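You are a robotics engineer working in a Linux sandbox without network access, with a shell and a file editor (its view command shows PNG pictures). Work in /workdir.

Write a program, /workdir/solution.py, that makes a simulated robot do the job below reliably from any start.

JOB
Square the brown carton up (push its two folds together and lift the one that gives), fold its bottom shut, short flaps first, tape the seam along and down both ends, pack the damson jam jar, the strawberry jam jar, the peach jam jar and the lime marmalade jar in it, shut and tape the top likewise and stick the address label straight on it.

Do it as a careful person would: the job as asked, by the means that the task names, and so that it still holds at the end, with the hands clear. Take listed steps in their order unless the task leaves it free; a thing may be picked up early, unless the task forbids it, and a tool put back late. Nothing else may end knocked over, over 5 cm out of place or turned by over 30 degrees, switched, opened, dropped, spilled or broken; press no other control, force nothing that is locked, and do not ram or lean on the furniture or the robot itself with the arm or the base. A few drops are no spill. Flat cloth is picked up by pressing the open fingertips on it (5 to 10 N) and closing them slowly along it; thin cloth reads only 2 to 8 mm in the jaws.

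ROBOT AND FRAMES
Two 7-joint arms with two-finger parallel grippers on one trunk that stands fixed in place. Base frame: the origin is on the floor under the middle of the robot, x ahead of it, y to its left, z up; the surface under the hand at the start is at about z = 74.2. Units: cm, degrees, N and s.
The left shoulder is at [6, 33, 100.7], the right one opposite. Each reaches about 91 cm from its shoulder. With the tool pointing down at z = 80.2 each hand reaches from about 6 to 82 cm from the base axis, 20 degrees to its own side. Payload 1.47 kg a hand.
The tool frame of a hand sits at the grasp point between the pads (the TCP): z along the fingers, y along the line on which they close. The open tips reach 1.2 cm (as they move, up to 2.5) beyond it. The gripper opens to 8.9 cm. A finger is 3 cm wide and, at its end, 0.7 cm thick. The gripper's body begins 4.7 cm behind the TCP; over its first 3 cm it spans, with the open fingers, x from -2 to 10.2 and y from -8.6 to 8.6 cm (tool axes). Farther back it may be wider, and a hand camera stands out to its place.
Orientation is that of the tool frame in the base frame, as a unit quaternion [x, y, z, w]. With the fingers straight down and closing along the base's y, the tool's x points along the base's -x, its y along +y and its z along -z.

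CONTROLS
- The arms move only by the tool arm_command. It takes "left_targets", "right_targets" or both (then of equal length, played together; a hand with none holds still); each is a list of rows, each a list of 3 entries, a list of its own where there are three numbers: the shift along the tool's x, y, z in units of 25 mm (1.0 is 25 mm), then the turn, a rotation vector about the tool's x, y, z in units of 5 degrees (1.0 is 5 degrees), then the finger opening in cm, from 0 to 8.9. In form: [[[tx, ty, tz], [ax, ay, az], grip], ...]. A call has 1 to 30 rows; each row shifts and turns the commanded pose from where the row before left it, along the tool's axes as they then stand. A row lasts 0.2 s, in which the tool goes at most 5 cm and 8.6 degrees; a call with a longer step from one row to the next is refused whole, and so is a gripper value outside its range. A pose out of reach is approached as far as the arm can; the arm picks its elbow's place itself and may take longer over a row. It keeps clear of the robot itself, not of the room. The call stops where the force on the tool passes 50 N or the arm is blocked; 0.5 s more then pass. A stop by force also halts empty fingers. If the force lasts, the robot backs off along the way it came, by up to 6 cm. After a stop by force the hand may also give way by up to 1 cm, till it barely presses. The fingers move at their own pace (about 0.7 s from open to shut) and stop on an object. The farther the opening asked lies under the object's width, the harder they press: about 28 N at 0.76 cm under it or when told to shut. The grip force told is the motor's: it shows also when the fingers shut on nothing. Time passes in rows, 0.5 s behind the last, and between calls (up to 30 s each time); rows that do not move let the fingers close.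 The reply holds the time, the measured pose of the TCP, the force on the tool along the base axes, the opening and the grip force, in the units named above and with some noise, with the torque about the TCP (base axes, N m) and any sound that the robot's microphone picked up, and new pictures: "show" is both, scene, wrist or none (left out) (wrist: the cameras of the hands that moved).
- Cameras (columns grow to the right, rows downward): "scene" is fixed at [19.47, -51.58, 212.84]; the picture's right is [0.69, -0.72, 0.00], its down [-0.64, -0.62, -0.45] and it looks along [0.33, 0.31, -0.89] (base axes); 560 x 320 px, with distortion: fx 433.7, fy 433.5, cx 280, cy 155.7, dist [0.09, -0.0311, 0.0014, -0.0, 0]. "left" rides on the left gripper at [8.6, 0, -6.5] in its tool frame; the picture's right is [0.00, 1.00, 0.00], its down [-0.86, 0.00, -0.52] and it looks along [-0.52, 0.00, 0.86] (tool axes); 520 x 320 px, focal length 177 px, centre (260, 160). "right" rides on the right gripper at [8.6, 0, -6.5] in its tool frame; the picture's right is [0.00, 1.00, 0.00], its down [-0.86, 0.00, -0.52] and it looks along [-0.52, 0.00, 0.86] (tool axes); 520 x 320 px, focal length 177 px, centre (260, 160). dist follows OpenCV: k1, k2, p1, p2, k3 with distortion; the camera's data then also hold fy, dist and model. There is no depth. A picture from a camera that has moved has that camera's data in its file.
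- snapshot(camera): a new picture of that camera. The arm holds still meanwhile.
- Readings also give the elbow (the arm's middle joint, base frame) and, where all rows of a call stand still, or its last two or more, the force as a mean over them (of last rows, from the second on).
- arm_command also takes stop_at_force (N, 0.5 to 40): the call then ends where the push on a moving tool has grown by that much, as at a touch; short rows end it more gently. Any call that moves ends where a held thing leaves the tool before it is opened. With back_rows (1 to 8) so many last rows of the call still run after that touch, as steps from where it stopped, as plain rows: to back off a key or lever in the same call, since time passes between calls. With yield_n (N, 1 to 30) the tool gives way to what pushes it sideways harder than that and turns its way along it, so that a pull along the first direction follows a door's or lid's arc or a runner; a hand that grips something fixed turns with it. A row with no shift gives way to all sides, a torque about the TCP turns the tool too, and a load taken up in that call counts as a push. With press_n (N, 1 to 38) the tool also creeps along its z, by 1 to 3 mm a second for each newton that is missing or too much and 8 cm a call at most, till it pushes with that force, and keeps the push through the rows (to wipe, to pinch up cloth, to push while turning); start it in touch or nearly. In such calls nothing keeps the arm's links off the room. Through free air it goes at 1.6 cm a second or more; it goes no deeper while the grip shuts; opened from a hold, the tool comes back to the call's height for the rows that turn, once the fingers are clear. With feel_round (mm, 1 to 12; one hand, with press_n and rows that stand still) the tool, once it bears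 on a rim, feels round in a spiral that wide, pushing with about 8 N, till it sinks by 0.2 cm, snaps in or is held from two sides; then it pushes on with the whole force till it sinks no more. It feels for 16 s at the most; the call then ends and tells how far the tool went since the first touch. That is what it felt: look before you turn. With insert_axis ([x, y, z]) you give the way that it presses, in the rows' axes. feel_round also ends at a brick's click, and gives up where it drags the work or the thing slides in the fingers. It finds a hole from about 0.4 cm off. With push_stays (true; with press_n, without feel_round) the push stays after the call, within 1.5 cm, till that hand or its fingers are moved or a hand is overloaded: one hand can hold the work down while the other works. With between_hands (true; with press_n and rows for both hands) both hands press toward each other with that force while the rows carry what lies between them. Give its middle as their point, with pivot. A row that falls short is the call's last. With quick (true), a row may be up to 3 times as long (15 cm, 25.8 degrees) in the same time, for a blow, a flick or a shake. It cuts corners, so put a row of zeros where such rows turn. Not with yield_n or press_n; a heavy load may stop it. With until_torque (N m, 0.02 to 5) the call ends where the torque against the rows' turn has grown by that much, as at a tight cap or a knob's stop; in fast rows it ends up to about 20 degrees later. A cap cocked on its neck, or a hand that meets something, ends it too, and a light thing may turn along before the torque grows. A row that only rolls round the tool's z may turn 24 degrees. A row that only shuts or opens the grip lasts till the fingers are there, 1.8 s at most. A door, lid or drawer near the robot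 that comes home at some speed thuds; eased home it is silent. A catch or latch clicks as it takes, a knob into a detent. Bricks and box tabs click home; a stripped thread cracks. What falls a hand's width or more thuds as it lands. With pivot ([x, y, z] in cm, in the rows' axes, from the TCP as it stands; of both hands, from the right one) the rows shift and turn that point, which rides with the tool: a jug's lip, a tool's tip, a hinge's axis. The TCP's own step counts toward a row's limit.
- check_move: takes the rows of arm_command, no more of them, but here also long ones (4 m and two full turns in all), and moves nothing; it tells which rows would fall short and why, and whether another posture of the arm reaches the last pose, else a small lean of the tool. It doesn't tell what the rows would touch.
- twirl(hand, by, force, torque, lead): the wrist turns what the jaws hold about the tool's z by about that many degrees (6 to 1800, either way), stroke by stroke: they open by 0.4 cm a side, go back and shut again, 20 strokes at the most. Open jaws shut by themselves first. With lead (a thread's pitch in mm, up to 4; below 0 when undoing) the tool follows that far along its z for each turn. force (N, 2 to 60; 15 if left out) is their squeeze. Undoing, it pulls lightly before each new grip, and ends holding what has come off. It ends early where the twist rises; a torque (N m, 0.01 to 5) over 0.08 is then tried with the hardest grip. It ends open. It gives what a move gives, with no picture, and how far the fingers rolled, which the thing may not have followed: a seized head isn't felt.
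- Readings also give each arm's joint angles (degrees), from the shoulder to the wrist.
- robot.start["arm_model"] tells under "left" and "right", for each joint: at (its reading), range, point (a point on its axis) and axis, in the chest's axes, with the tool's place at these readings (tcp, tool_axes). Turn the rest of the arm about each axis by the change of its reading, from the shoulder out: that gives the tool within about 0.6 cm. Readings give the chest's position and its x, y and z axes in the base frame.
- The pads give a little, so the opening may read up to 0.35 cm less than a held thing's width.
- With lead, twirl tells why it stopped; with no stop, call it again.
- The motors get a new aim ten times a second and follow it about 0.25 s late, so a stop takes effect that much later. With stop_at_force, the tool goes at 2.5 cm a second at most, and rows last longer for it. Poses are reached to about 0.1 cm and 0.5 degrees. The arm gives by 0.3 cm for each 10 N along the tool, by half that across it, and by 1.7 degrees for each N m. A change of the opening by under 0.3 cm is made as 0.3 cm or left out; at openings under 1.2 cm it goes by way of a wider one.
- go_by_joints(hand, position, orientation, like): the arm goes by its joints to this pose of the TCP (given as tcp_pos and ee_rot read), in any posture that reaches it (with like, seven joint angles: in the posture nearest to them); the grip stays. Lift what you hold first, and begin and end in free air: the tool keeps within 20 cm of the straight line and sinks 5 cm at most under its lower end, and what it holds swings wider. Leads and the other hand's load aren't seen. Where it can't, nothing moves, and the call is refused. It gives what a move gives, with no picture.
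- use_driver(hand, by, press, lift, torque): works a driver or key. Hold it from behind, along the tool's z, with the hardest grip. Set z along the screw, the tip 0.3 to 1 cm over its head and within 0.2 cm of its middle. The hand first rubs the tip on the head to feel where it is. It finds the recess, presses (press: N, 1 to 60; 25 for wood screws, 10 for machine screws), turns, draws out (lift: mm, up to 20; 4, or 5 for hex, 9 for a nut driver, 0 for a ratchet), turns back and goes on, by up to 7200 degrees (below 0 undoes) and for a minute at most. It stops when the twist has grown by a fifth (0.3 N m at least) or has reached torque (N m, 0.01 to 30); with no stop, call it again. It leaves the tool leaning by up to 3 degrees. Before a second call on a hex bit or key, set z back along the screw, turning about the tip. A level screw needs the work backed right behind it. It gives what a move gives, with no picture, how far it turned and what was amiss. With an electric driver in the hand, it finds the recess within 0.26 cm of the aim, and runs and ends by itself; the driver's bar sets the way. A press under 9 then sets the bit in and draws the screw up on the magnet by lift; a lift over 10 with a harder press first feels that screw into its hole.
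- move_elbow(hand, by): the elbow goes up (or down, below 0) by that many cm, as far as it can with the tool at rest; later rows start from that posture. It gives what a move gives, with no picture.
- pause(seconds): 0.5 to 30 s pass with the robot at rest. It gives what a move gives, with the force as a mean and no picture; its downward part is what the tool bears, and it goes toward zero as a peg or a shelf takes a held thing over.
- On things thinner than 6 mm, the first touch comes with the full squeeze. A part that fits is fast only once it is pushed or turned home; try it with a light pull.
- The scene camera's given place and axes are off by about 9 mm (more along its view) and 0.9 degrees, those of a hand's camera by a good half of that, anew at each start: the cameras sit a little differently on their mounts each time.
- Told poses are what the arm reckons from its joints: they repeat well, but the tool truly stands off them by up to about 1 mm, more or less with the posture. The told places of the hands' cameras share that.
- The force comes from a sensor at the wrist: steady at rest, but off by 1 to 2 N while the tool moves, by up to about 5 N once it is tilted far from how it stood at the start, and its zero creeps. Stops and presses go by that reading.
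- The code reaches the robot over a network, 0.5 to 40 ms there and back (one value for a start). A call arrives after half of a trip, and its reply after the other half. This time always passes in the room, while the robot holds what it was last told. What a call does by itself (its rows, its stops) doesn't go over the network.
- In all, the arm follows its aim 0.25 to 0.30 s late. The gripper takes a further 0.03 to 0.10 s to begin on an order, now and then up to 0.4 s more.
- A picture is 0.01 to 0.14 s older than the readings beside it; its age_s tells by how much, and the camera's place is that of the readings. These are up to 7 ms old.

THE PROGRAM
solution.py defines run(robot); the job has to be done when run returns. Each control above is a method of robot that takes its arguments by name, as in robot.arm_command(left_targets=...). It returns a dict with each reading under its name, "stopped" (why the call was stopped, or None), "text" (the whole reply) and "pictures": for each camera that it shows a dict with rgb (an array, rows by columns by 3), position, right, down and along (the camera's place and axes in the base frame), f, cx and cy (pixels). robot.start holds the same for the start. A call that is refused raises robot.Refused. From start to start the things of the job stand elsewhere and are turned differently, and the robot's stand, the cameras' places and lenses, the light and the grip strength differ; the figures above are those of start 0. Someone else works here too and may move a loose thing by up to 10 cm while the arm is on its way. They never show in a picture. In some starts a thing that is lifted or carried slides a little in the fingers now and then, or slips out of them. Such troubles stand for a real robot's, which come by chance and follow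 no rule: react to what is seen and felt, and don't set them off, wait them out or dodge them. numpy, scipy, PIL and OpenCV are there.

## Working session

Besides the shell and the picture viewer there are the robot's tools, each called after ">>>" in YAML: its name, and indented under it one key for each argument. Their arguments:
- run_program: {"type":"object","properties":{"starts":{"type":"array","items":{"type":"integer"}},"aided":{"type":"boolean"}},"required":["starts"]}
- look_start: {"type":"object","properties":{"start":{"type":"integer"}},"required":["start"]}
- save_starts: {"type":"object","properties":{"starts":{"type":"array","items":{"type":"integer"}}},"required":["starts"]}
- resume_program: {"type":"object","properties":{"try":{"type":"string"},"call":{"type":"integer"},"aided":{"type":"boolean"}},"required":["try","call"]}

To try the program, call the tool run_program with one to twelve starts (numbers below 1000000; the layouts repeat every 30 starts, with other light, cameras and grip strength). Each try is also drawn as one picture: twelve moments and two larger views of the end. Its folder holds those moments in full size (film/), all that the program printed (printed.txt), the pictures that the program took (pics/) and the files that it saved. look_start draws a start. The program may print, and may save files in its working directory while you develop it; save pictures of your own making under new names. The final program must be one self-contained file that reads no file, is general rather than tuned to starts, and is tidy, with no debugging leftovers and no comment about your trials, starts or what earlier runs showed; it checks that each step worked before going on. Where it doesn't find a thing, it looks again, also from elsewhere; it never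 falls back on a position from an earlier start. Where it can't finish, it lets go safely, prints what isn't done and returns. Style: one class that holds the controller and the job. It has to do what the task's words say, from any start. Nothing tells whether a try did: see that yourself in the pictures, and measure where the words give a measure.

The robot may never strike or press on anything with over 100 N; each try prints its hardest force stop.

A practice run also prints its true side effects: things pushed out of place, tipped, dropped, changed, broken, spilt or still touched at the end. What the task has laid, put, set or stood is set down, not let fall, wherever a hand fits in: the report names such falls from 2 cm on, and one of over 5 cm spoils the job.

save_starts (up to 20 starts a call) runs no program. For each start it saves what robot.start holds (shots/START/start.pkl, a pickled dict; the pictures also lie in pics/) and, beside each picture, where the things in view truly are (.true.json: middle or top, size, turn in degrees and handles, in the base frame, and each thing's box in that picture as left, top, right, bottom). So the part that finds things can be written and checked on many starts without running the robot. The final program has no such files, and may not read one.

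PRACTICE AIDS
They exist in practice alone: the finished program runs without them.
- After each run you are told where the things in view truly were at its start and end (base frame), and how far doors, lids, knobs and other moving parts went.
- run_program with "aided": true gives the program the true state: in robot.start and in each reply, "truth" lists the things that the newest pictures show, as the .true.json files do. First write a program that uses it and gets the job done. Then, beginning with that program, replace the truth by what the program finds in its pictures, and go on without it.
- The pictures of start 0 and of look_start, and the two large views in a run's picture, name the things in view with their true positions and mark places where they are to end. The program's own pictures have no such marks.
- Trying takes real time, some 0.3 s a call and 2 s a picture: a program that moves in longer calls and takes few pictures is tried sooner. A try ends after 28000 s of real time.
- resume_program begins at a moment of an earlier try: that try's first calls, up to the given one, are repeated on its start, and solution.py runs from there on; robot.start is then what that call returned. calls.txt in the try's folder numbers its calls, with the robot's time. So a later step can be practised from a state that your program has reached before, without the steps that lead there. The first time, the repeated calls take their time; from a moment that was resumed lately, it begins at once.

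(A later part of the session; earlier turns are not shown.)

```bash
cd /workdir && cat dev/p3_box.py
```

```text
    # ---------------------------------------------------------------- places

    def at(self, s, t, h):
        return self.middle + s * self.u + t * self.v + h * Z

    def set_carton(self, place, u, state):
        self.middle = np.array([place[0], place[1], MAT_TOP + MIDDLE_HEIGHT[state]])
        self.u, self.v, self.stance = u, np.cross(Z, u), state
        self.possible_stances.add(state)

    def room_for(self, pose, touching):
        """How far a hand at this pose stays from the things on the table, but for the one that it is to touch."""
        def gap(middle, half, yaw=0):
            beyond = abs((points - middle) @ turned(Z, yaw)) - half
            return (np.linalg.norm(np.maximum(beyond, 0), axis=1) + np.minimum(beyond.max(1), 0)).min()

        points = pose[0] + hand_outline(pose[2]) @ pose[1].T
        gaps = {'leaflets': gap(self.mat + [33, 0, 10], [15, 80, 10]),
                'carton': gap(self.at(0, 0, 3.3), [10.4, 7.4 - FLAP * sin(self.leans[1].min()), 8.3], bearing(self.u))}
        if self.gun:
            gaps['tape gun'] = gap(self.gun[0], [15.3, 6.3, 2.9], self.gun[1])
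        if self.label:
            gaps['feeder'] = gap(self.label[0] + 1.4 * heading(self.label[1]) - 4 * Z, [7.3, 6, 4.2], self.label[1])
        for name, place in self.jars.items():
            apart = np.linalg.norm((points - place)[:, :2], axis=1) - JAR_RADIUS
            gaps[name] = np.maximum(apart, points[:, 2] - place[2] - JAR_HEIGHT / 2).min()
        return min(size for name, size in gaps.items() if name != touching)

    def best_on_mat(self, merit):
        return max((self.mat + [x, y, 0] for x in range(-8, 5) for y in range(-5, 8)), key=merit)

    def turning_place(self):
        """Where both hands have reach and room at the carton's ends all through a turn."""
        def merit(place):
            poses = [item for roll, height in ((ROLL, 8.9), (ROLL + 90, 7.4))
                     for item in self.clamping(place + height * Z, -Y, roll, 12).items()]
            spare = [min(reach_left_over(hand, pose) - 1.5, self.room_for(pose, 'carton'), 2) for hand, pose in poses]
            return min(spare) + 0.1 * sum(spare) - 0.03 * (place[0] - 57) ** 2 - 0.004 * (place[1] - self.mat[1]) ** 2

        return self.best_on_mat(merit)

    def working_place(self):
        """Place and direction of the carton that suit the left hand's hold and the right hand's pass with the gun."""
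        def merit(place):
            left, right = (np.linalg.norm((place - SHOULDER[hand])[:2]) for hand in HANDS)
            jars = min((np.linalg.norm((place - jar)[:2]) for jar in self.jars.values()), default=30)
            return -(max(0, left - 77) ** 2 + 2 * (right - 55.5) ** 2 + 2 * max(0, 25 - jars) ** 2
                     + 0.05 * (place[1] - self.mat[1]) ** 2 + 30 * (place[0] < self.mat[0] - 7))

        place = self.best_on_mat(merit)
        return place, heading(bearing(place - SHOULDER['right']) - 53)

    # ---------------------------------------------------------------- squaring up and turning

    def lay_out(self):
        """Slide the flat carton, under two fingertips, to where both hands can get at its folds."""
        goal = np.array([np.clip(57, self.mat[0] - 7, self.mat[0] - 1), self.mat[1] - 3.7, self.middle[2]])
        for _ in range(4):
            if np.linalg.norm(self.middle - goal) < 1.3 and abs(bearing(self.v)) < 3:
                return
            touch = by_tips(self.at(0, 0, 0), leaning(X, 0, self.v), 7)
            self.move(right=[moved(touch, 12 * Z), moved(touch, 2 * Z)])
            self.move(right=moved(touch, -Z), stop_at_force=4)
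            self.move(right=(np.r_[goal[:2], self.pose('right')[0][2]], DOWN), step=1, turn=3, press_n=6)
            self.shift('right', 6 * Z)
            self.mark('dragged')
            self.set_carton(goal, -Y, 'flat')
            self.find_carton()
        self.need(np.linalg.norm(self.middle - goal) < 3, 'the flat carton would not slide into place')

    def square_up(self):
        """Push the folds together, lift the right one, and fold the walls over till they stay square."""
        u, v = self.u, self.v

        back = np.interp(np.linalg.norm((self.middle - SHOULDER['left'])[:2]), [76, 90], [0, 25])

        def left_axes(tilt):
            return turned(u, back * np.interp(tilt, [8, 40], [1, 0.6])) @ leaning(-u, tilt, v)

        def squeeze(force, rows, lift=0.0):
            self.move(left=(None,), right=(self.pose('right')[0] + lift * Z,), rows=rows, press_n=force,
                      between_hands=True)
            return np.linalg.norm(self.tips('left') - self.tips('right'))

        start = {hand: by_tips(self.at(-SIDE[hand] * (FLAT_HALF_LENGTH + 1.7), 0, 0.9), axes)
                 for hand, axes in (('left', left_axes(8)), ('right', leaning(-u, 3, v)))}
        self.move(**{hand: [moved(pose, 14 * Z), pose] for hand, pose in start.items()})
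        for hand in HANDS:
            self.shift(hand, -3 * Z, stop_at_force=3)
            self.shift(hand, 0.1 * Z)
        self.mark('floor')
        squeeze(12, 8)
        flat = squeeze(12, 4, lift=1)
        self.mark('flat')
        squeeze(22, 5)
        for force, lift in ((22, 3), (28, 0), (33, 0), (38, 0), (38, 1)):
            gave = squeeze(force, 8, lift) < flat - 0.3
            self.mark('lifted')
            if gave:
                break
        self.need(gave, 'no fold of the carton gave')
        self.possible_stances.add('lying')
        squeeze(7, 8)
        self.mark('eased')
        stop = self.tips('left')
        hinge = stop + (2 * HALF_LENGTH + 0.9) * u
        hinge[2] = MAT_TOP + CARD
        first = np.degrees(np.arcsin((self.tips('right')[2] + 0.75 - hinge[2]) / (2 * HALF_WIDTH)))

        def slide(angle):
            return u * np.interp(angle, [25, 70], [0, 7])

        def on_fold(angle, off=0.0):
            axes = leaning(u, np.interp(angle, [20, 60, 85, 135], [-3, 10, 5, -30]), v)
            fold = hinge + slide(angle) + (2 * HALF_WIDTH + off) * (cos(angle) * u + sin(angle) * Z)
            return by_tips(fold + 0.95 * axes[:, 1] + np.interp(angle, [20, 50], [0.75, 1.4]) * axes[:, 2], axes)

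        angles = np.linspace(first, 86, 13)[1:]
        self.move(left=[by_tips(stop + slide(a), left_axes(np.interp(a, [35, 85], [8, 40]))) for a in angles],
                  right=[on_fold(a) for a in angles])
        self.mark('arc')
        self.move(left=[(self.pose('left')[0] - 3 * u + 14 * Z,), (self.pose('left')[0] - 14 * u + 24 * Z,)])
        self.move(right=[on_fold(a) for a in np.linspace(90, 131, 11)], on=True)
        self.mark('over')
        self.call('pause', seconds=8)
        way = [on_fold(*step) for step in ((126, 0.6), (122, 1), (118, 1.4), (114, 1.8), (110, 2.4), (106, 3.2))]
        self.move(right=way + [moved(way[-1], 3 * u + 10 * Z)], on=True)
        self.mark('released')
        self.set_carton(hinge + slide(90) - (HALF_LENGTH + 1.5) * u, u, 'lying')
        self.find_carton()
        self.need(self.stance == 'lying', 'the carton sprang back flat')

    @staticmethod
    def clamping(point, u, roll, gap):
        """Both hands' shut fingers on the carton's ends, `gap` from a point between them and rolled about u."""
        v = np.cross(Z, u)
        out, poses = cos(roll) * Z + sin(roll) * v, {}
        for hand in HANDS:
            axes = tool_axes(SIDE[hand] * cos(40) * u - sin(40) * out, cos(roll) * v - sin(roll) * Z)
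            pad = 0.7 * axes[:, 1] * np.sign(axes[:, 1] @ out)
            poses[hand] = by_tips(point - SIDE[hand] * gap * u - pad, axes)
        return poses

    def turn_carton(self, hold, state, carry):
        """Take the carton between the hands and turn it a quarter, its near side going up.

        `hold` is the (t, h) of the points on its ends, and `carry` how high they are carried.
        """
        def both(poses, **options):
            return self.move(**{hand: [pose[hand] for pose in poses] for hand in HANDS}, **options)

        clamp, point, u, half = self.clamping, self.at(0, *hold), self.u, HALF_LENGTH + CARD
        for hand, pose in clamp(point + 28 * Z, u, ROLL, half + 8).items():
            self.go(hand, pose, ELBOW_WIDE[hand])
        both([clamp(point + 9 * Z, u, ROLL, half + 3), clamp(point, u, ROLL, half + 2)])
        both([clamp(point, u, ROLL, half + 0.3)], step=0.6)
        self.move(left=(None,), right=(None,), rows=8, press_n=10, between_hands=True)
        self.mark('clamped')
        slack = [self.pose(hand)[0] - pose[0] for hand, pose in clamp(point, u, ROLL, half).items()]
        point, half = point + (slack[0] + slack[1]) / 2, half + (slack[1] - slack[0]) @ u / 2
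        self.set_carton(self.turning_place(), -Y, state)
        end = self.at(0, hold[1], -hold[0])
        way = [clamp(np.r_[(point + (end - point) * f)[:2], MAT_TOP + carry], unit(u + (self.u - u) * f), 90 * f + ROLL, half)
               for f in np.linspace(0, 1, 13)]
        both(way, step=2, press_n=10, between_hands=True)
        self.mark('turned')
        self.need(np.linalg.norm(self.tips('left') - self.tips('right')) > 2 * half - 2, 'the carton slipped out of the hands')
        both([clamp(end + 0.3 * Z, self.u, ROLL + 90, half)], step=2, press_n=10, between_hands=True)
        both([clamp(end - 0.4 * Z, self.u, ROLL + 90, half)], step=0.3)
        self.mark('down')
        both([clamp(end, self.u, ROLL + 90, half + 1.6)], step=0.8)
        both([clamp(end + 16 * Z - 5 * X, self.u, 0, half + 4)])
        for hand in HANDS:
            self.rest(hand)

    def swivel(self):
        """Drag the open carton by its near long flap to the working place."""
        place, u = self.working_place()
        start, first = self.middle, self.u
        if np.linalg.norm((place - start)[:2]) < 2.5 and first @ u > cos(6):
            return

        def on_flap(f, lift, opening):
            along = unit(first + (u - first) * f)
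            middle = np.r_[(start + (place - start) * f)[:2], start[2]]
            tips = middle - (HALF_WIDTH + CARD / 2) * np.cross(Z, along) + (7.6 + lift) * Z
            return by_tips(tips, leaning(X, 0, along))[:2] + (opening,)

        self.move(right=[on_flap(0, 9, 4), on_flap(0, 0, 4)])
        self.need(0.2 < self.grip('right', 0) < 0.7, 'the right hand missed the near flap')
        self.mark('pinched')
        self.move(right=[on_flap(f, 0, 0) for f in np.linspace(0, 1, 9)], step=1.5, turn=5)
        self.grip('right', 4)
        self.shift('right', 9 * Z)
        self.set_carton(place, u, self.stance)
        self.find_carton()

    def swivel_shut(self):
        """Drag the shut carton to the turning place, each hand pressing on one end of its lid."""
        start, first, place = self.middle, self.u, self.turning_place()
        if np.linalg.norm((place - start)[:2]) < 3 and -first[1] > cos(8):
            return

        def on_lid(hand, f, height):
            u = unit(first + (-Y - first) * f)
            middle = np.r_[(start + (place - start) * f)[:2], start[2]]
            v = np.cross(Z, u)
            axes = leaning(-u, 40, v) if hand == 'left' else leaning(-v, 25, v)
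            return by_tips(middle - SIDE[hand] * 7 * u + (LID + height) * Z, axes)

        self.move(**{hand: [on_lid(hand, 0, 12), on_lid(hand, 0, 1.6)] for hand in HANDS}, hold=2)
        height = {}
        for hand in HANDS:
            self.need(self.bear(hand, -6 * Z, self.force(hand)), 'a hand missed the lid of the carton')
            height[hand] = self.aim[hand][0][2] - on_lid(hand, 0, 0)[0][2]
        self.mark('on lid')
        self.move(**{hand: [on_lid(hand, f, height[hand]) for f in np.linspace(0, 1, 9)] for hand in HANDS},
                  step=1.2, turn=4, on=True)
        self.mark('swivelled')
        self.move(**{hand: on_lid(hand, 1, 10) for hand in HANDS})
        self.rest('left')
        self.set_carton(place, -Y, self.stance)
        self.find_carton()

    # ---------------------------------------------------------------- flaps

    def upper_flaps(self):
        return self.leans[int(self.stance == 'upright')]

    @staticmethod
    def against_flap(hinge, out, axes, angle, radius):
        """Shut fingers on a flap that stands `angle` from upright, to fold it away from the side `out`."""
        along, face = cos(angle) * Z - sin(angle) * out, cos(angle) * out + sin(angle) * Z
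        flat = np.degrees(np.arctan2(-axes[2, 2], -axes[:, 2] @ out))
        radius = min(5.6, radius + 1.5 * (1 - cos(angle - flat)) * np.sign(flat - angle))
        return by_tips(hinge + radius * along + face * (CARD + 1.5 * abs(face @ axes[:, 0]) + 0.7 * abs(face @ axes[:, 1])),
                       axes)

    def pinching_flap(self, angle, opening, back=0.0, s=-7, slant=60):
        """The left hand on the far long flap, which leans in by an angle; the fingers slant toward its right end."""
        along, face = cos(angle) * Z - sin(angle) * self.v, cos(angle) * self.v + sin(angle) * Z
        axes = tool_axes(sin(slant) * self.u - cos(slant) * along, along)
        tips = self.at(s, HALF_WIDTH, LONG_HINGE) + CARD / 2 * face + 4.9 * along
        return by_tips(tips - back * axes[:, 2], axes)[:2] + (opening,)

    def pinch_far_flap(self, pose):
        self.move(left=pose, step=2)
        self.need(0.2 < self.grip('left', 0) < 0.7, 'the left hand missed the far flap')
        self.mark('pinched')

    def fold_short_flaps(self, over):
        """Fold both short flaps in at once, and so far that they stay low when let go."""
        u = self.u
        back = np.interp(np.linalg.norm((self.middle - SHOULDER['right'])[:2]), [55, 61, 66], [5, 16, 24])
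        axes = {'left': leaning(-u, 40, u), 'right': leaning(-self.v, back, u)}

        def way(hand, angles):
            hinge = self.at(-SIDE[hand] * HALF_LENGTH, 5 * sin(back) * (hand == 'right'), SHORT_HINGE)
            return [self.against_flap(hinge, -SIDE[hand] * u, axes[hand], angle, 4.6) for angle in angles]

        self.move(**{hand: [moved(way(hand, [-18])[0], 5.5 * Z)] + way(hand, [-18]) for hand in HANDS})
        self.mark('short ready')
        self.move(**{hand: way(hand, np.linspace(0, over, 9)) for hand in HANDS}, step=1.2)
        self.mark('short over')
        self.call('pause', seconds=20)
        self.move(**{hand: way(hand, over - np.arange(15, 61, 15)) for hand in HANDS}, step=1.5, on=True)
        self.move(left=(self.pose('left')[0] + 10 * Z - 8 * u + 6 * self.v,), right=(self.pose('right')[0] + 6 * Z,))
        self.upper_flaps()[0] = 55
        self.mark('short released')

    def fold_long_flaps(self):
        """Fold the long flaps over the short ones; the right hand ends holding the near one down."""
        u, v, (near, far) = self.u, self.v, -self.upper_flaps()[1:]

        def on_short_flaps(height, opening):
            return by_tips(self.at(0, -2.4, LONG_HINGE + height), leaning(u, 0, -v), opening)

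        def on_near_flap(s, angle):
            return self.against_flap(self.at(s, -HALF_WIDTH, LONG_HINGE), -v, leaning(-v, 25, -v), angle, 4.9)

        ready = self.pinching_flap(-far, 4, back=7)
        self.move(left=[moved(ready, 5 * Z), ready], right=[on_short_flaps(10, 8.9), on_short_flaps(4.5, 8.9)])
        self.move(right=[on_short_flaps(3, 8.9), on_short_flaps(1.5, 8.2), on_short_flaps(-0.4, 7.6)], step=1)
        self.mark('shorts held')
        self.pinch_far_flap(self.pinching_flap(-far, 4))
        self.move(left=[self.pinching_flap(angle, 0) for angle in np.linspace(-far, 56, 9)[1:]], turn=5)
        self.mark('far flap')
        self.move(right=on_short_flaps(2, 7.6), step=1)
        ready = on_near_flap(-2, -20 - near)
        self.move(right=[on_short_flaps(10, 7.6), moved(ready, 9 * Z - 2.5 * v), moved(ready, -2.5 * v), ready])
        self.mark('near ready')
        self.move(right=[on_near_flap(-2, angle) for angle in np.arange(75, -near - 1, -15)[::-1]], step=1.2)
        self.mark('near flap')
        self.move(right=[on_near_flap(-2, angle) for angle in (60, 45, 25)]
                  + [on_near_flap(4.5, angle) for angle in (25, 45, 60, 75, 90, 96)], step=1.5, on=True)
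        self.mark('near held')
        self.move(left=[self.pinching_flap(angle, 0) for angle in (48, 40, 30)], turn=5, on=True)
        self.grip('left', 2.5)
        self.move(left=self.pinching_flap(30, 2.5, back=6), step=2)

    def hold_flaps_down(self):
        """Press both half shut long flaps flat with the left hand's two fingers, and keep them so."""
        def on_long_flaps(angle):
            axes = leaning(-self.u, 50, Z)
            t, h = HALF_WIDTH - 5.2 * sin(angle) + CARD * cos(angle), LONG_HINGE + 5.2 * cos(angle) + CARD * sin(angle)
            return by_tips(self.at(-6, 0, h) + 1.5 * axes[:, 0], axes, min(8.9, 2 * t))

        self.move(left=[moved(on_long_flaps(20), 4 * Z), on_long_flaps(20)])
        free = self.force('left')
        self.mark('over')
        self.move(left=[on_long_flaps(angle) for angle in (30, 45, 60, 75, 90, 93)], step=0.6, hold=2)
        self.upper_flaps()[:] = 90
        self.mark('hold')
        if self.tips('right')[2] < self.middle[2] + LID + 5:
            self.shift('right', 12 * Z - 10 * self.v)
        self.need(self.bear('left', -18 * Z, free), 'the left hand missed the long flaps')
        self.mark('shut')

    def splay_long_flaps(self):
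        """Bend both long flaps outward at once, to make room for the gripper."""
        def on_near_flap(angle):
            hinge = self.at(0, -HALF_WIDTH - CARD, LONG_HINGE)
            return self.against_flap(hinge, self.v, leaning(-self.v, 8, -self.v), angle, 4.9)

        def on_far_flap(angle, opening, back=0.0):
            return self.pinching_flap(-0.9 * angle, opening, back, s=-4, slant=40)

        def bend(angles, **options):
            self.move(left=[on_far_flap(angle, 0) for angle in angles], right=[on_near_flap(angle) for angle in angles],
                      step=1.3, turn=5, **options)

        self.move(left=[on_far_flap(0, 4, 12), on_far_flap(0, 4, 5)],
                  right=[moved(on_near_flap(-14), 6 * Z), on_near_flap(-14)])
        self.pinch_far_flap(on_far_flap(0, 4))
        bend(np.linspace(0, 70, 7))
        self.mark('splayed')
        self.call('pause', seconds=6)
        bend((55, 40, 25), on=True)
        self.leans[1, 1:] = -33, -28
        self.grip('left', 3)
        self.move(left=[on_far_flap(25, 3, 5), on_far_flap(25, 3, 14)],
                  right=[on_near_flap(5), moved(on_near_flap(5), 10 * Z)])
        self.rest('left')
```

```bash
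cd /workdir && cat dev/p4_tape.py dev/p5_jars.py
```

```text
    # ---------------------------------------------------------------- taping

    def holding_gun(self, s, h, tilt):
        """The right hand's pose with the roller at s along the seam, h above the lid, and the handle tilted ahead."""
        axes = tool_axes(self.v, sin(tilt) * self.u - cos(tilt) * Z) @ self.gun_axes.T
        return self.at(s, 0, LID + h) - axes @ self.roller, axes, 0.0

    def on_gun(self, lift, opening):
        middle, yaw = self.gun
        return middle + turned(Z, yaw) @ GUN_GRIP + lift * Z, turned(Z, yaw) @ DOWN @ turned(Y, GUN_LEAN), opening

    def over_gun(self):
        """The gun hanging nose down above its place."""
        return self.on_gun(22, 0)[0] - 2 * X, leaning(-X, 10, X), 0.0

    def take_gun(self):
        self.rest('right')
        self.find_gun()
        self.go('right', self.over_gun(), ELBOW_OUT)
        for _ in range(4):
            self.move(right=self.on_gun(8, 6.5))
            before, self.gun = self.gun, self.fit_gun(self.view('right')) or self.gun
            if np.linalg.norm(self.gun[0] - before[0]) < 1.5:
                break
        self.move(right=self.on_gun(4.5, 6.5))
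        self.need(self.move(right=self.on_gun(0, 6.5), stop_at_force=12), 'the fingers came down on the tape gun')
        self.mark('at gun')
        self.need(1.7 < self.grip('right', 0) < 2.8, 'the fingers missed the handle of the tape gun')
        self.held, self.gun_home = ('right', 'tape gun'), self.gun_home or self.gun
        self.move(right=[self.on_gun(5, 0), self.over_gun()])
        self.mark('gun level')

    def bring_gun(self):
        """Get the gun, well held, to the carton's right end."""
        if self.held:
            self.put_gun_back()
        self.find_carton(beside_left=True)
        self.take_gun()
        self.need(self.find_gun_in_hand(), 'the tape gun hangs askew in the fingers')
        self.gun_aside()
        self.move(right=self.holding_gun(ROLLER_AT_WALL + 3, 4, 3), turn=6)
        self.need(self.find_gun_in_hand(), 'the tape gun hangs askew in the fingers')

    def gun_aside(self):
        self.go('right', self.holding_gun(ROLLER_AT_WALL + 8, 12, 35), WRIST_ROLLED)

    def put_gun_back(self):
        self.gun = self.gun_home
        self.go('right', self.over_gun(), ELBOW_OUT)
        self.move(right=[self.on_gun(7, 0), self.on_gun(2.5, 0)])
        self.held = None
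        self.move(right=self.on_gun(0, 0), step=0.7, hold=2)
        self.mark('gun down')
        self.grip('right', 6.5)
        self.move(right=[self.on_gun(7, 6.5), self.over_gun()[:2]])
        self.rest('right')

    def roller_place(self):
        position, axes = self.pose('right')
        place = position + axes @ self.roller - self.at(0, 0, LID)
        return np.array([place @ self.u, place[2]])

    def roll_to(self, place, tilt, side, force, free):
        """Roll the gun to a place (s, h), pressed on card that faces at the angle `side` from u.

        Gives the card's push on the roller, along u and upward.
        """
        face = cos(side) * self.u + sin(side) * Z
        pose = self.holding_gun(*place, tilt)
        across = np.cross(self.v, pose[1] @ self.roller)
        give = ARM_GIVE * face + WRIST_GIVE * across * (across @ face)
        self.move(right=moved(pose, -force * give), step=0.5, turn=3, hold=1, on=True)
        push = self.force('right') - free
        self.mark('roll %.1f %.1f %d %d' % (*place, tilt, side) + ' f=%.1f,%.1f' % (push @ self.u, push[2]))
        return np.array([push @ self.u, push[2]])

    def roll_along(self, side, stations, force, free):
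        """Roll over a flat face of the carton through stations (s or h, tilt)."""
        face = np.array([cos(side), sin(side)])
        for station, tilt in stations:
            for _ in range(5):
                place = np.where(abs(face) > 0.5, self.roller_place(), station)
                bears = self.roll_to(place, tilt, side, force, free) @ face > 0.45 * force
                if bears:
                    break
            self.need(bears, 'the roller does not bear on the carton')

    def roll_round(self, corner, first, tilts, free):
        """Roll round the edge where the roller's ways along two faces meet, from the face at the angle `first`.

        The push is light and the way widens when it grows, or the roller would lodge in the step under the lid.
        """
        centre, radius = corner - EDGE_RADIUS * np.sign(corner), EDGE_RADIUS
        for side, tilt in zip(np.linspace(first, first + 90, 6), np.linspace(*tilts, 6)):
            for _ in range(5):
                push = np.linalg.norm(self.roll_to(centre + radius * heading(side)[:2], tilt, side, 3, free))
                if push < 6:
                    break
                radius += 0.2

    def anchoring(self):
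        """The left fingertips on the lid beside the gun's way, as near the carton's middle as they reach."""
        axes = tool_axes(0.73 * self.u - 0.46 * self.v - 0.5 * Z, self.v + 0.55 * Z)
        poses = [by_tips(self.at(s, 5.8, LID + 0.9), axes) for s in range(0, -7, -1)]
        return next((pose for pose in poses if reach_left_over('left', pose) > 2.5), poses[-1])

    def raise_elbow(self):
        if self.reading['right_elbow'][2] < 126:
            self.call('move_elbow', hand='right', by=20)

    def tape_seam(self):
        """Roll the tape up the right end, along the seam and down the left end, and cut it there."""
        u, v, gun, wall = self.u, self.v, self.holding_gun, ROLLER_AT_WALL
        self.move(right=[gun(wall + 2, -6, 3), gun(wall + 1.3, -6, 3)], step=2, hold=2)
        free = self.force('right')
        self.roll_along(0, [(h, 3) for h in (-6, -6, -4.5, -3, -1.5)], 6, free)
        middle = self.roller_place()[0] - wall
        self.roll_round(np.array([middle + wall, ROLLER_RADIUS + 0.2]), 0, (3, 18), free)
        self.roll_along(90, [(s, 18) for s in (9.3, 8, 6.3, 4.4, 2.5)], 9, free)
        self.mark('half way')
        anchor = self.anchoring()
        self.move(left=[(self.pose('left')[0] + 2.5 * Z - 1.5 * u,), moved(anchor, 3 * Z - 5 * u), moved(anchor, 1.2 * Z)],
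                  step=3, hold=2, on=True)
        self.need(self.bear('left', -22 * Z, self.force('left'), travel=3), 'the left hand missed the lid')
        self.mark('anchored')
        self.roll_along(90, [(middle + s, 24 - 2.8 * s) for s in (0, -2, -4, -6, -7.5, -8.8)], 8, free)
        self.raise_elbow()
        self.roll_round(np.array([middle - wall, self.roller_place()[1]]), 90, (48, 54), free)
        self.raise_elbow()
        self.roll_along(180, [(h, 54) for h in (-0.9, -2.4, -3.9, -5.4, -6.8)], 6, free)
        self.mark('down near wall')
        self.raise_elbow()
        self.sounds = ''
        for tilt in (48, 44, 41, 38, 35):
            if 'snap' not in self.sounds:
                self.roll_along(180, [(-6.8, tilt)], 5, free)
        self.move(right=[gun(middle - wall - 3, -6.8, 42)], step=1, hold=2, on=True)
        self.mark('cut')
        self.move(left=[moved(anchor, 4 * Z), moved(anchor, 10 * Z - 9 * u + 8 * v)], on=True)
        self.move(right=[gun(-wall - 3, 4, 42), gun(-wall, 12, 42)])
        self.rest('left')
        self.gun_aside()

    def is_taped(self):
        """Look whether tape lies along the whole seam and down both ends."""
        if not self.shows_tape(self.find_carton(), [(s, LID) for s in range(-9, 10, 3)]):
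            return False
        for hand, offset, down in (('right', 12 * self.u + 14 * Z - 6 * self.v, -self.v), ('left', 10 * Z - 16 * self.u, -self.u)):
            view = self.look(hand, self.at(-SIDE[hand] * HALF_LENGTH, 0, 3), offset, down)
            self.rest(hand)
            if not self.shows_tape(view, [(-SIDE[hand] * (HALF_LENGTH + CARD), LID - depth) for depth in (1, 2, 3)]):
                return False
        return True


    # ---------------------------------------------------------------- jars

    def jar_grasp(self, hand, name, place, tilts):
        """The roomiest pose in reach from which a hand grips a jar by its top: (merit, pose, tilt); or None."""
        found, ahead = [], bearing(place - SHOULDER[hand])
        for tilt, turn in itertools.product(tilts, range(-90, 91, 15)):
            pose = place + (JAR_GRIP_HEIGHT - JAR_HEIGHT / 2) * Z, leaning(-heading(ahead + turn), tilt, heading(ahead + turn)), 7.2
            if min(reach_left_over(hand, pose), reach_left_over(hand, moved(pose, 12 * Z))) > 2.5:
                room = self.room_for(pose, name)
                if room > -0.8:
                    found.append((min(room, 2.5) - abs(turn) / 100 - tilt / 60, pose, tilt))
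        return max(found, key=lambda one: one[0], default=None)

    def find_jar(self, name):
        """Look over the jars' side of the table, from one place after another, till this jar is seen."""
        self.jars.pop(name, None)
        for hand, ahead, left in (('left', -6, 34), ('left', 4, 42), ('right', -6, 8), ('right', -4, -22)):
            self.note_jars(self.look(hand, self.mat + [ahead, left, 0], [-8, 0, 38]))
            self.rest(hand)
            if name in self.jars:
                return
        self.need(False, f'the {name} is not to be seen standing on the table')

    def take_jar(self, hand, name, tilts):
        """Grip a jar and lift it over the others. Gives the hand's tilt; or None if the jar is out of its reach."""
        for _ in range(5):
            grasp = self.jar_grasp(hand, name, self.jars[name], tilts)
            if grasp is None:
                return None
            pose = grasp[1]
            self.move(**{hand: [(np.r_[self.pose(hand)[0][:2], max(100, self.pose(hand)[0][2])],),
                                self.raised(hand, pose), moved(pose, 10 * Z)]})
            view = self.view(hand)
            before, place = self.jars.pop(name), self.fit_jar(view, name)
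            self.need(place is not None, f'the {name} is not where it was')
            self.note_jars(view)
            if np.linalg.norm(place - before) < 1.5:
                break
        pose = moved(pose, place - before)
        del self.jars[name]
        self.move(**{hand: moved(pose, 4.5 * Z)})
        self.need(self.move(**{hand: pose}, stop_at_force=6), f'the fingers came down on the {name}')
        self.need(4 < self.grip(hand, 0) < 5.5, f'the fingers missed the {name}')
        self.mark('jar gripped')
        self.held = hand, name
        self.shift(hand, 9.5 * Z, step=3)
        return grasp[2]

    @staticmethod
    def raised(hand, pose):
        """A pose lifted above the carton's flaps, and drawn toward the shoulder as far as the arm's length asks."""
        pose = (np.r_[pose[0][:2], 99], *pose[1:])
        while reach_left_over(hand, pose) < 2.5:
            pose = moved(pose, unit((SHOULDER[hand] - pose[0]) * [1, 1, 0]))
        return pose

    def set_jar_down(self, hand, pose, way_in):
        """Lower the jar along a direction till it stands, let it go, and draw the hand out the same way."""
        landed = not self.move(**{hand: (pose[0] + 1.5 * way_in, pose[1])}, stop_at_force=4)
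        self.mark('jar down')
        self.need(landed and self.pose(hand)[0][2] < pose[0][2] + 2.2, 'a jar did not get down to its place')
        self.held = None
        self.grip(hand, self.opening(hand) + 1.2)
        self.shift(hand, -9 * way_in, step=2)

    def hand_on(self, name, tilt):
        """Let the left hand stand a jar where the right one reaches it."""
        held_at = self.take_jar('left', name, (0, 20, 35))
        self.need(held_at is not None, f'neither hand reaches the {name}')
        found = []
        for x, y in itertools.product(range(-12, 4, 3), range(13, 42, 3)):
            place = self.mat + [x, y, JAR_HEIGHT / 2]
            if all(np.linalg.norm(place - there) > 7.5 for other, there in self.jars.items() if other != name):
                put = self.jar_grasp('left', name, place, [held_at])
                take = put and self.jar_grasp('right', name, place, [tilt])
                if take:
                    found.append((min(put[0], take[0]) + 0.02 * x - 2 * (abs(y - MAT_HALF_SIZE[1]) < 2.6), put[1], place))
        _, pose, place = max(found, key=lambda one: one[0])
        self.move(left=(pose[0] + 9.5 * Z, pose[1]), step=3.5, turn=6)
        self.shift('left', -5 * Z)
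        self.set_jar_down('left', pose, -Z)
        self.jars[name] = place
        self.shift('left', 8 * Z - 5 * X + 5 * Y)
        self.rest('left')

    def pack_jar(self, name):
        """Stand a jar at a free place in the carton. The hand leans inward so that its links pass the short flap."""
        def room(slot):
            return min([6] + [np.linalg.norm(slot[:2] - other) for other in self.packed.values()])

        if name in self.packed:
            return
        s, t, tilt = max(np.array(JAR_SLOTS), key=room)
        if not self.held:
            if name not in self.jars:
                self.find_jar(name)
            if self.take_jar('right', name, [tilt]) is None:
                self.rest('right')
                self.hand_on(name, tilt)
                self.need(self.take_jar('right', name, [tilt]) is not None, f'the right hand does not reach the {name}')
        lean = turned(self.v, -12 * np.sign(s))
        pose = self.at(s, t, JAR_GRIP_HEIGHT + 0.2 - SHORT_HINGE), lean @ leaning(-self.v, tilt, self.v)
        way_in = -lean @ Z
        self.move(right=[self.raised('right', self.pose('right')), (pose[0] - 19 * way_in, pose[1])], step=3.5, turn=6)
        self.mark('over carton')
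        self.set_jar_down('right', pose, way_in)
        self.shift('right', 10 * Z)
        self.look_into_carton()
        self.need(name in self.packed, f'the {name} is not to be seen in the carton')
```

```bash
cd /workdir && cat dev/p6_label.py dev/p7_run.py dev/truth.py
```

```text
    # ---------------------------------------------------------------- the label

    @staticmethod
    def holding_label(tips, along, pitch, opening=0.0):
        """The left hand with one fingertip over the other, pointing along the label and pitched down."""
        return by_tips(tips, tool_axes(cos(pitch) * along - sin(pitch) * Z, np.cross(along, Z)))[:2] + (opening,)

    def find_label(self):
        place = self.label[0] if self.label else self.mat + [10, 31, 7]
        for offset in ([-6, 0, 22], [-6, 0, 22], [-10, 0, 38], [-10, 15, 38]):
            found = self.fit_label(self.look('left', place, offset), LABEL_HEIGHT)
            if found and np.linalg.norm(found[0] - place) < 4:
                self.label = found
                return
            place = found[0] if found else place
        self.need(False, 'the address label is not to be seen on its feeder')

    def on_feeder(self, back, up, opening):
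        along = heading(self.label[1])
        return self.holding_label(self.label[0] + (LABEL_GRIP - LABEL_HALF_SIZE[0] - back) * along + up * Z, along, 20, opening)

    def take_label(self):
        """Pinch the end of the label that stands out from the feeder, and peel it off."""
        self.rest('left')
        self.find_label()
        self.move(left=[self.on_feeder(7, 10, 3), self.on_feeder(3, 0.6, 3)])
        self.need(self.move(left=self.on_feeder(0, 0.5, 3), stop_at_force=5), 'the fingers ran into the label feeder')
        self.grip('left', 0)
        self.mark('label gripped')
        self.move(left=[self.on_feeder(back, up, 0) for back, up in ((-0.1, 1.2), (0, 2), (0.3, 3.5), (1, 5))], step=0.5)
        self.move(left=self.on_feeder(4, 14, 0), step=2)
        self.label_in_hand = True

    def find_label_in_hand(self, view):
        """How far the label has slid in the left fingers: ahead, to the left, and round."""
        fingers, camera = self.pose('left')[1][:, 2], self.pose('left')[1][:, 0]
        along = turned(camera, -LABEL_DROOP) @ fingers
        plane = np.column_stack([along, -camera, np.cross(camera, along)])
        stripe = self.tips('left') + (LABEL_STRIPE - LABEL_GRIP) * along
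        found = self.stripes({**view, 'place': (view['place'] - stripe) @ plane, 'axes': plane.T @ view['axes']}, 0)
        found = [slide for slide in found if np.linalg.norm(slide[:2]) < 3]
        self.mark('label in hand', *found, 0)
        self.label_in_hand = bool(found)
        self.need(found, 'the label is not in the fingers')
        return found[0] * (abs(found[0]) > [1, 1, 3])

    def rubbing(self, s, t, height):
        return by_tips(self.at(s, t, LID + height), leaning(-self.v, 20, self.v))

    def rub(self, first, last, t):
        """Press the right fingertips on the lid, and stroke along it."""
        self.move(right=[self.rubbing(first, t, 3), self.rubbing(first, t, 0.6)], hold=2)
        self.need(self.bear('right', -7 * Z, self.force('right')), 'the right hand missed the lid')
        self.move(right=(self.aim['right'][0] + (last - first) * self.u,), step=0.6, on=True, press_n=7)
        self.mark('rubbed')

    def lay_label(self):
        """Lay the label on the lid from its far end on, and let it go while the right hand holds it down."""
        self.move(left=self.holding_label(self.at(-16, 0, LID + 12), self.u, 48), step=3.5)
        ahead, left, turn = self.find_label_in_hand(self.find_carton(beside_left=True))
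        along = turned(Z, -turn) @ self.u
        stripe = self.at(LABEL_STRIPE - LABEL_HALF_SIZE[0], 0, LID)
        free_length = 2 * LABEL_HALF_SIZE[0] - LABEL_GRIP + ahead
        far_end = stripe - left * np.cross(Z, along) + (2 * LABEL_HALF_SIZE[0] - LABEL_STRIPE + 0.2) * along

        def laying(angle):
            return self.holding_label(far_end + (free_length - 0.15) * (sin(angle) * Z - cos(angle) * along), along, 48)

        self.move(right=self.rubbing(9, -3, 12))
        self.move(left=[moved(laying(59), 3.5 * Z), moved(laying(59), Z)], step=2.5)
        self.move(left=[laying(angle) for angle in (59, 48, 36, 24, 14, 8)], step=0.6)
        self.mark('laid')
        self.rub(4.5, 0.5, 0)
        self.grip('left', 1.5)
        self.label_in_hand, self.label_laid = False, True
        self.shift('left', 0.8 * Z - 3 * along, step=0.4)
        self.shift('left', 10 * Z - 6 * along)
        self.mark('let go')
        self.shift('right', 3 * Z, on=True)
        self.rest('left')

    def stick_label(self):
        if not self.label_laid:
            if not self.label_in_hand:
                self.take_label()
            self.lay_label()
        for t, first, last in ((0, 0.5, -5.4), (0, 0, 5.4), (3.1, 5.2, -5.4), (-3.1, 5.2, -5.4)):
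            self.rub(first, last, t)
            self.shift('right', 3 * Z)
        self.shift('right', 8 * Z)
        self.grip('right', 8.9)
        found = self.fit_label(self.find_carton(), self.middle[2] + LID)
        self.need(found, 'the label is not to be seen on the carton')
        self.mark('label on lid', np.array([self.u, self.v]) @ (found[0] - self.middle), (found[1] - bearing(self.u) + 90) % 180 - 90)
        self.need(abs(heading(found[1]) @ self.v) < sin(8), 'the label sits askew')

    # ---------------------------------------------------------------- the job

    def square_carton(self):
        self.find_carton()
        if self.stance == 'flat':
            self.lay_out()
            self.square_up()

    def stand_on_flaps(self):
        if self.stance == 'lying':
            self.turn_carton((0, 1.4), 'on flaps', 15.8)
            self.find_carton()
        self.need(self.stance == 'on flaps', 'the carton did not stay on its flaps')

    def shut_and_tape(self):
        """Fold the upper flaps, the short ones first, and tape their seam."""
        if self.upper_flaps().min() == 90 and self.is_taped():
            return
        if self.upper_flaps()[0] < 30:
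            self.swivel()
            self.fold_short_flaps(106 if self.packed else 118)
        if self.upper_flaps()[1:].min() < 30:
            self.fold_long_flaps()
        self.hold_flaps_down()
        self.attempt(self.bring_gun, hands=['right'])
        self.tape_seam()
        self.attempt(self.put_gun_back, hands=['right'])
        self.need(self.is_taped(), 'the tape does not lie along the seam and down both ends')

    def look_without_gun(self):
        if self.held:
            self.put_gun_back()
        self.find_carton()

    def turn_over(self):
        if self.stance == 'on flaps':
            self.find_carton()
            self.swivel_shut()
            self.turn_carton((0, 0), 'lying', 15)
            self.find_carton()
        if self.stance == 'lying':
            self.turn_carton((-2.5, 1.5), 'upright', 14)
            self.find_carton()
        self.need(self.stance == 'upright', 'the carton did not turn over')

    def open_wide(self):
        self.swivel()
        self.splay_long_flaps()
        self.look_into_carton()

    def withdraw(self, hands):
        """Take hands up and away; one that carries nothing opens and goes to its resting place."""
        for hand in hands:
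            carries = self.carries(hand) or (hand == 'left' and self.label_in_hand)
            if not carries and self.aim[hand][2] == 0 and 0.2 < self.opening(hand) < 6:
                self.grip(hand, self.opening(hand) + 2)
            self.shift(hand, max(0, 102 - self.pose(hand)[0][2]) * Z)
            if not carries:
                self.grip(hand, 8.9)
                self.rest(hand)

    def attempt(self, step, look_again=None, hands=HANDS, tries=3):
        """Do a step; after trouble, draw back, look how things stand and try again."""
        for done in range(tries):
            try:
                if done:
                    self.withdraw(hands)
                    if look_again:
                        look_again()
                return step()
            except Trouble as trouble:
                self.mark('TROUBLE ' + str(trouble))
                if done == tries - 1:
                    raise

    def steps(self):
        """The steps of the job: what each is called, how it is done, and how things are looked at before another try."""
        return [('looking the table over', self.survey, None), ('squaring the carton up', self.square_carton, None),
                ('standing it bottom up', self.stand_on_flaps, self.find_carton),
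                ('shutting and taping its bottom', self.shut_and_tape, self.look_without_gun),
                ('turning it over', self.turn_over, self.find_carton), ('opening it wide', self.open_wide, self.find_carton),
                *((f'packing the {name}', functools.partial(self.pack_jar, name), self.look_into_carton) for name in JARS),
                ('shutting and taping its top', self.shut_and_tape, self.look_without_gun),
                ('sticking the label on', self.stick_label, None)]

    def do_job(self):
        steps = self.steps()
        try:
            while steps:
                self.attempt(*steps[0][1:])
                self.mark('DONE ' + steps[0][0])
                steps.pop(0)
        except Trouble as trouble:
            print(f'Stopped because {trouble}. Not done: {", ".join(step[0] for step in steps)}.')
        self.withdraw(HANDS)
import builtins, pickle
REFUSED_FREE=0
np.set_printoptions(precision=2,suppress=True,linewidth=200)
def log(*a):
    with open('log.txt','a') as f: builtins.print(*a,file=f)
def r1(v): return '['+','.join('%.1f'%x for x in v)+']'
class Dev(CartonPacker):
    ncall=0; verbose=True; shots=0
    def call(s,name,**kw):
        with open('states.pkl','ab') as f: pickle.dump((s.ncall,{k:v for k,v in s.__dict__.items() if k not in('robot','reading','overview','peek','heard')}),f)
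        s.ncall+=1; before={h:(s.reading[h+'_joint angles'],s.aim[h]) for h in HANDS}; r=s.logged(name,kw)
        with open('calls.pkl','ab') as f: pickle.dump(dict(n=s.ncall,name=name,kw=kw,before=before,after={k:v for k,v in r.items() if k not in('pictures','truth')}),f)
        if (r['stopped'] and 'as was asked' not in r['stopped']) or 'out of reach' in r['text']:
            log('  !!',s.ncall,(r['stopped'] or '')[:110],[l[:210] for l in r['text'].split('\n') if 'out of reach' in l],[[int(x) for x in s.reading[h+'_joint angles']] for h in HANDS])
            if s.strict and ('passed its limit' in (r['stopped'] or '') or 'blocked' in (r['stopped'] or '')): s.need(False,'hard stop')
        snd=[l for l in r['text'].split('\n') if 'ound' in l or 'heard' in l or 'microphone' in l]
        s.heard=s.heard+[l.replace('heard: ','') for l in snd]
        return r
    def logged(s,name,kw):
        try: return super().call(name,**kw)
        except Refusal as e: s.ncall-=REFUSED_FREE; log('  !!',s.ncall,name,e); raise
    def T(s):
        T=s.reading.get('truth',[]); T=T['things'] if isinstance(T,dict) else T
        return {t['name'].replace('brown carton ',''):t for t in T}
    def mark(s,tag,*values):
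        if values: return log(s.ncall,tag,*[np.round(v,2) if v is not None and not isinstance(v,str) else v for v in values])
        B=np.array([s.u,s.v,Z]); out=[s.ncall,tag]
        if tag.startswith('roll'):
            p,R=s.pose('right'); a,A,_=s.aim['right']; o=s.at(0,0,LID)
            return log(*out,'at',r1((B@(p+R@s.roller-o))[::2]),'aim',r1((B@(a+A@s.roller-o))[::2]),'F'+r1(B@s.force('right')),'LF'+r1(B@s.force('left')),*s.noises())
        for h in HANDS:
            out+=[h[0].upper()+r1(B@(s.tips(h)-s.middle)),'F'+r1(B@s.force(h)),'w%.1f'%s.opening(h),str([int(x) for x in s.reading[h+'_joint angles']]).replace(' ','')]
        if s.held==('right','tape gun') and s.roller is not None and s.opening('right')>1.5 and s.aim['right'][2]==0:
            p,R=s.pose('right'); out+=['roller'+r1(B@(p+R@s.roller-s.at(0,0,LID)))]
        if tag in('flat','lifted'): out+=['span %.2f'%np.linalg.norm(s.tips('left')-s.tips('right'))]
        log(*out,*s.noises())
        if s.verbose and tag in s.peek: s.state()
    heard=[]
    def noises(s): h,s.heard=s.heard,[]; return h
    peek=(); strict=True
    def state(s,cam='scene'):
        s.call('snapshot',camera=cam); T=s.T(); B=np.array([s.u,s.v,Z])
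        nm=lambda n:''.join(w[:2] if w in('back','bottom') else w[0] for w in n.split() if w!='flap')
        log('     ',' '.join(f"{nm(n)}={t['now']}" for n,t in T.items() if 'now' in t),'|',*[nm(n)+r1(B@(np.array(t['centre'])-s.middle)) for n,t in T.items() if n.endswith(('wall','carton')) or ' jar' in n and np.linalg.norm(np.array(t['centre'])-s.middle)<12],T.get('inside',{}).get('yaw'))
    def view(s,hand,picture=None):
        v=super().view(hand,picture)
        pickle.dump(dict(view={**v,'rgb':(v['rgb']*255).astype(np.uint8),'hsv':None},white=s.white[hand],truth=s.T(),hand=hand,pose=s.pose(hand),box=(s.middle,s.u,s.stance,s.leans),gun=s.gun,mat=s.mat),open('k%03d_%s.pkl'%(s.ncall,hand),'wb')); return v
    def fit_carton(s,view,stance):
        r=super().fit_carton(view,stance); T=s.T()
        if r[0]>GOOD_FIT and 'left wall' in T and 'right wall' in T and s.stance!='flat':
            l,q=np.array(T['left wall']['centre']),np.array(T['right wall']['centre']); log('      true',r1((l+q)/2),'%.1f'%((bearing(q-l)+180)%180-180),'wall',T['left wall'].get('now'))
        return r

def resumed(robot):
    import base64; b=Dev(robot); b.__dict__.update(pickle.loads(base64.b64decode(STATE))); return b
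def guarded(b,job):
    try: job()
    except Trouble as e: log('GAVE UP',repr(e))
    b.state()
```

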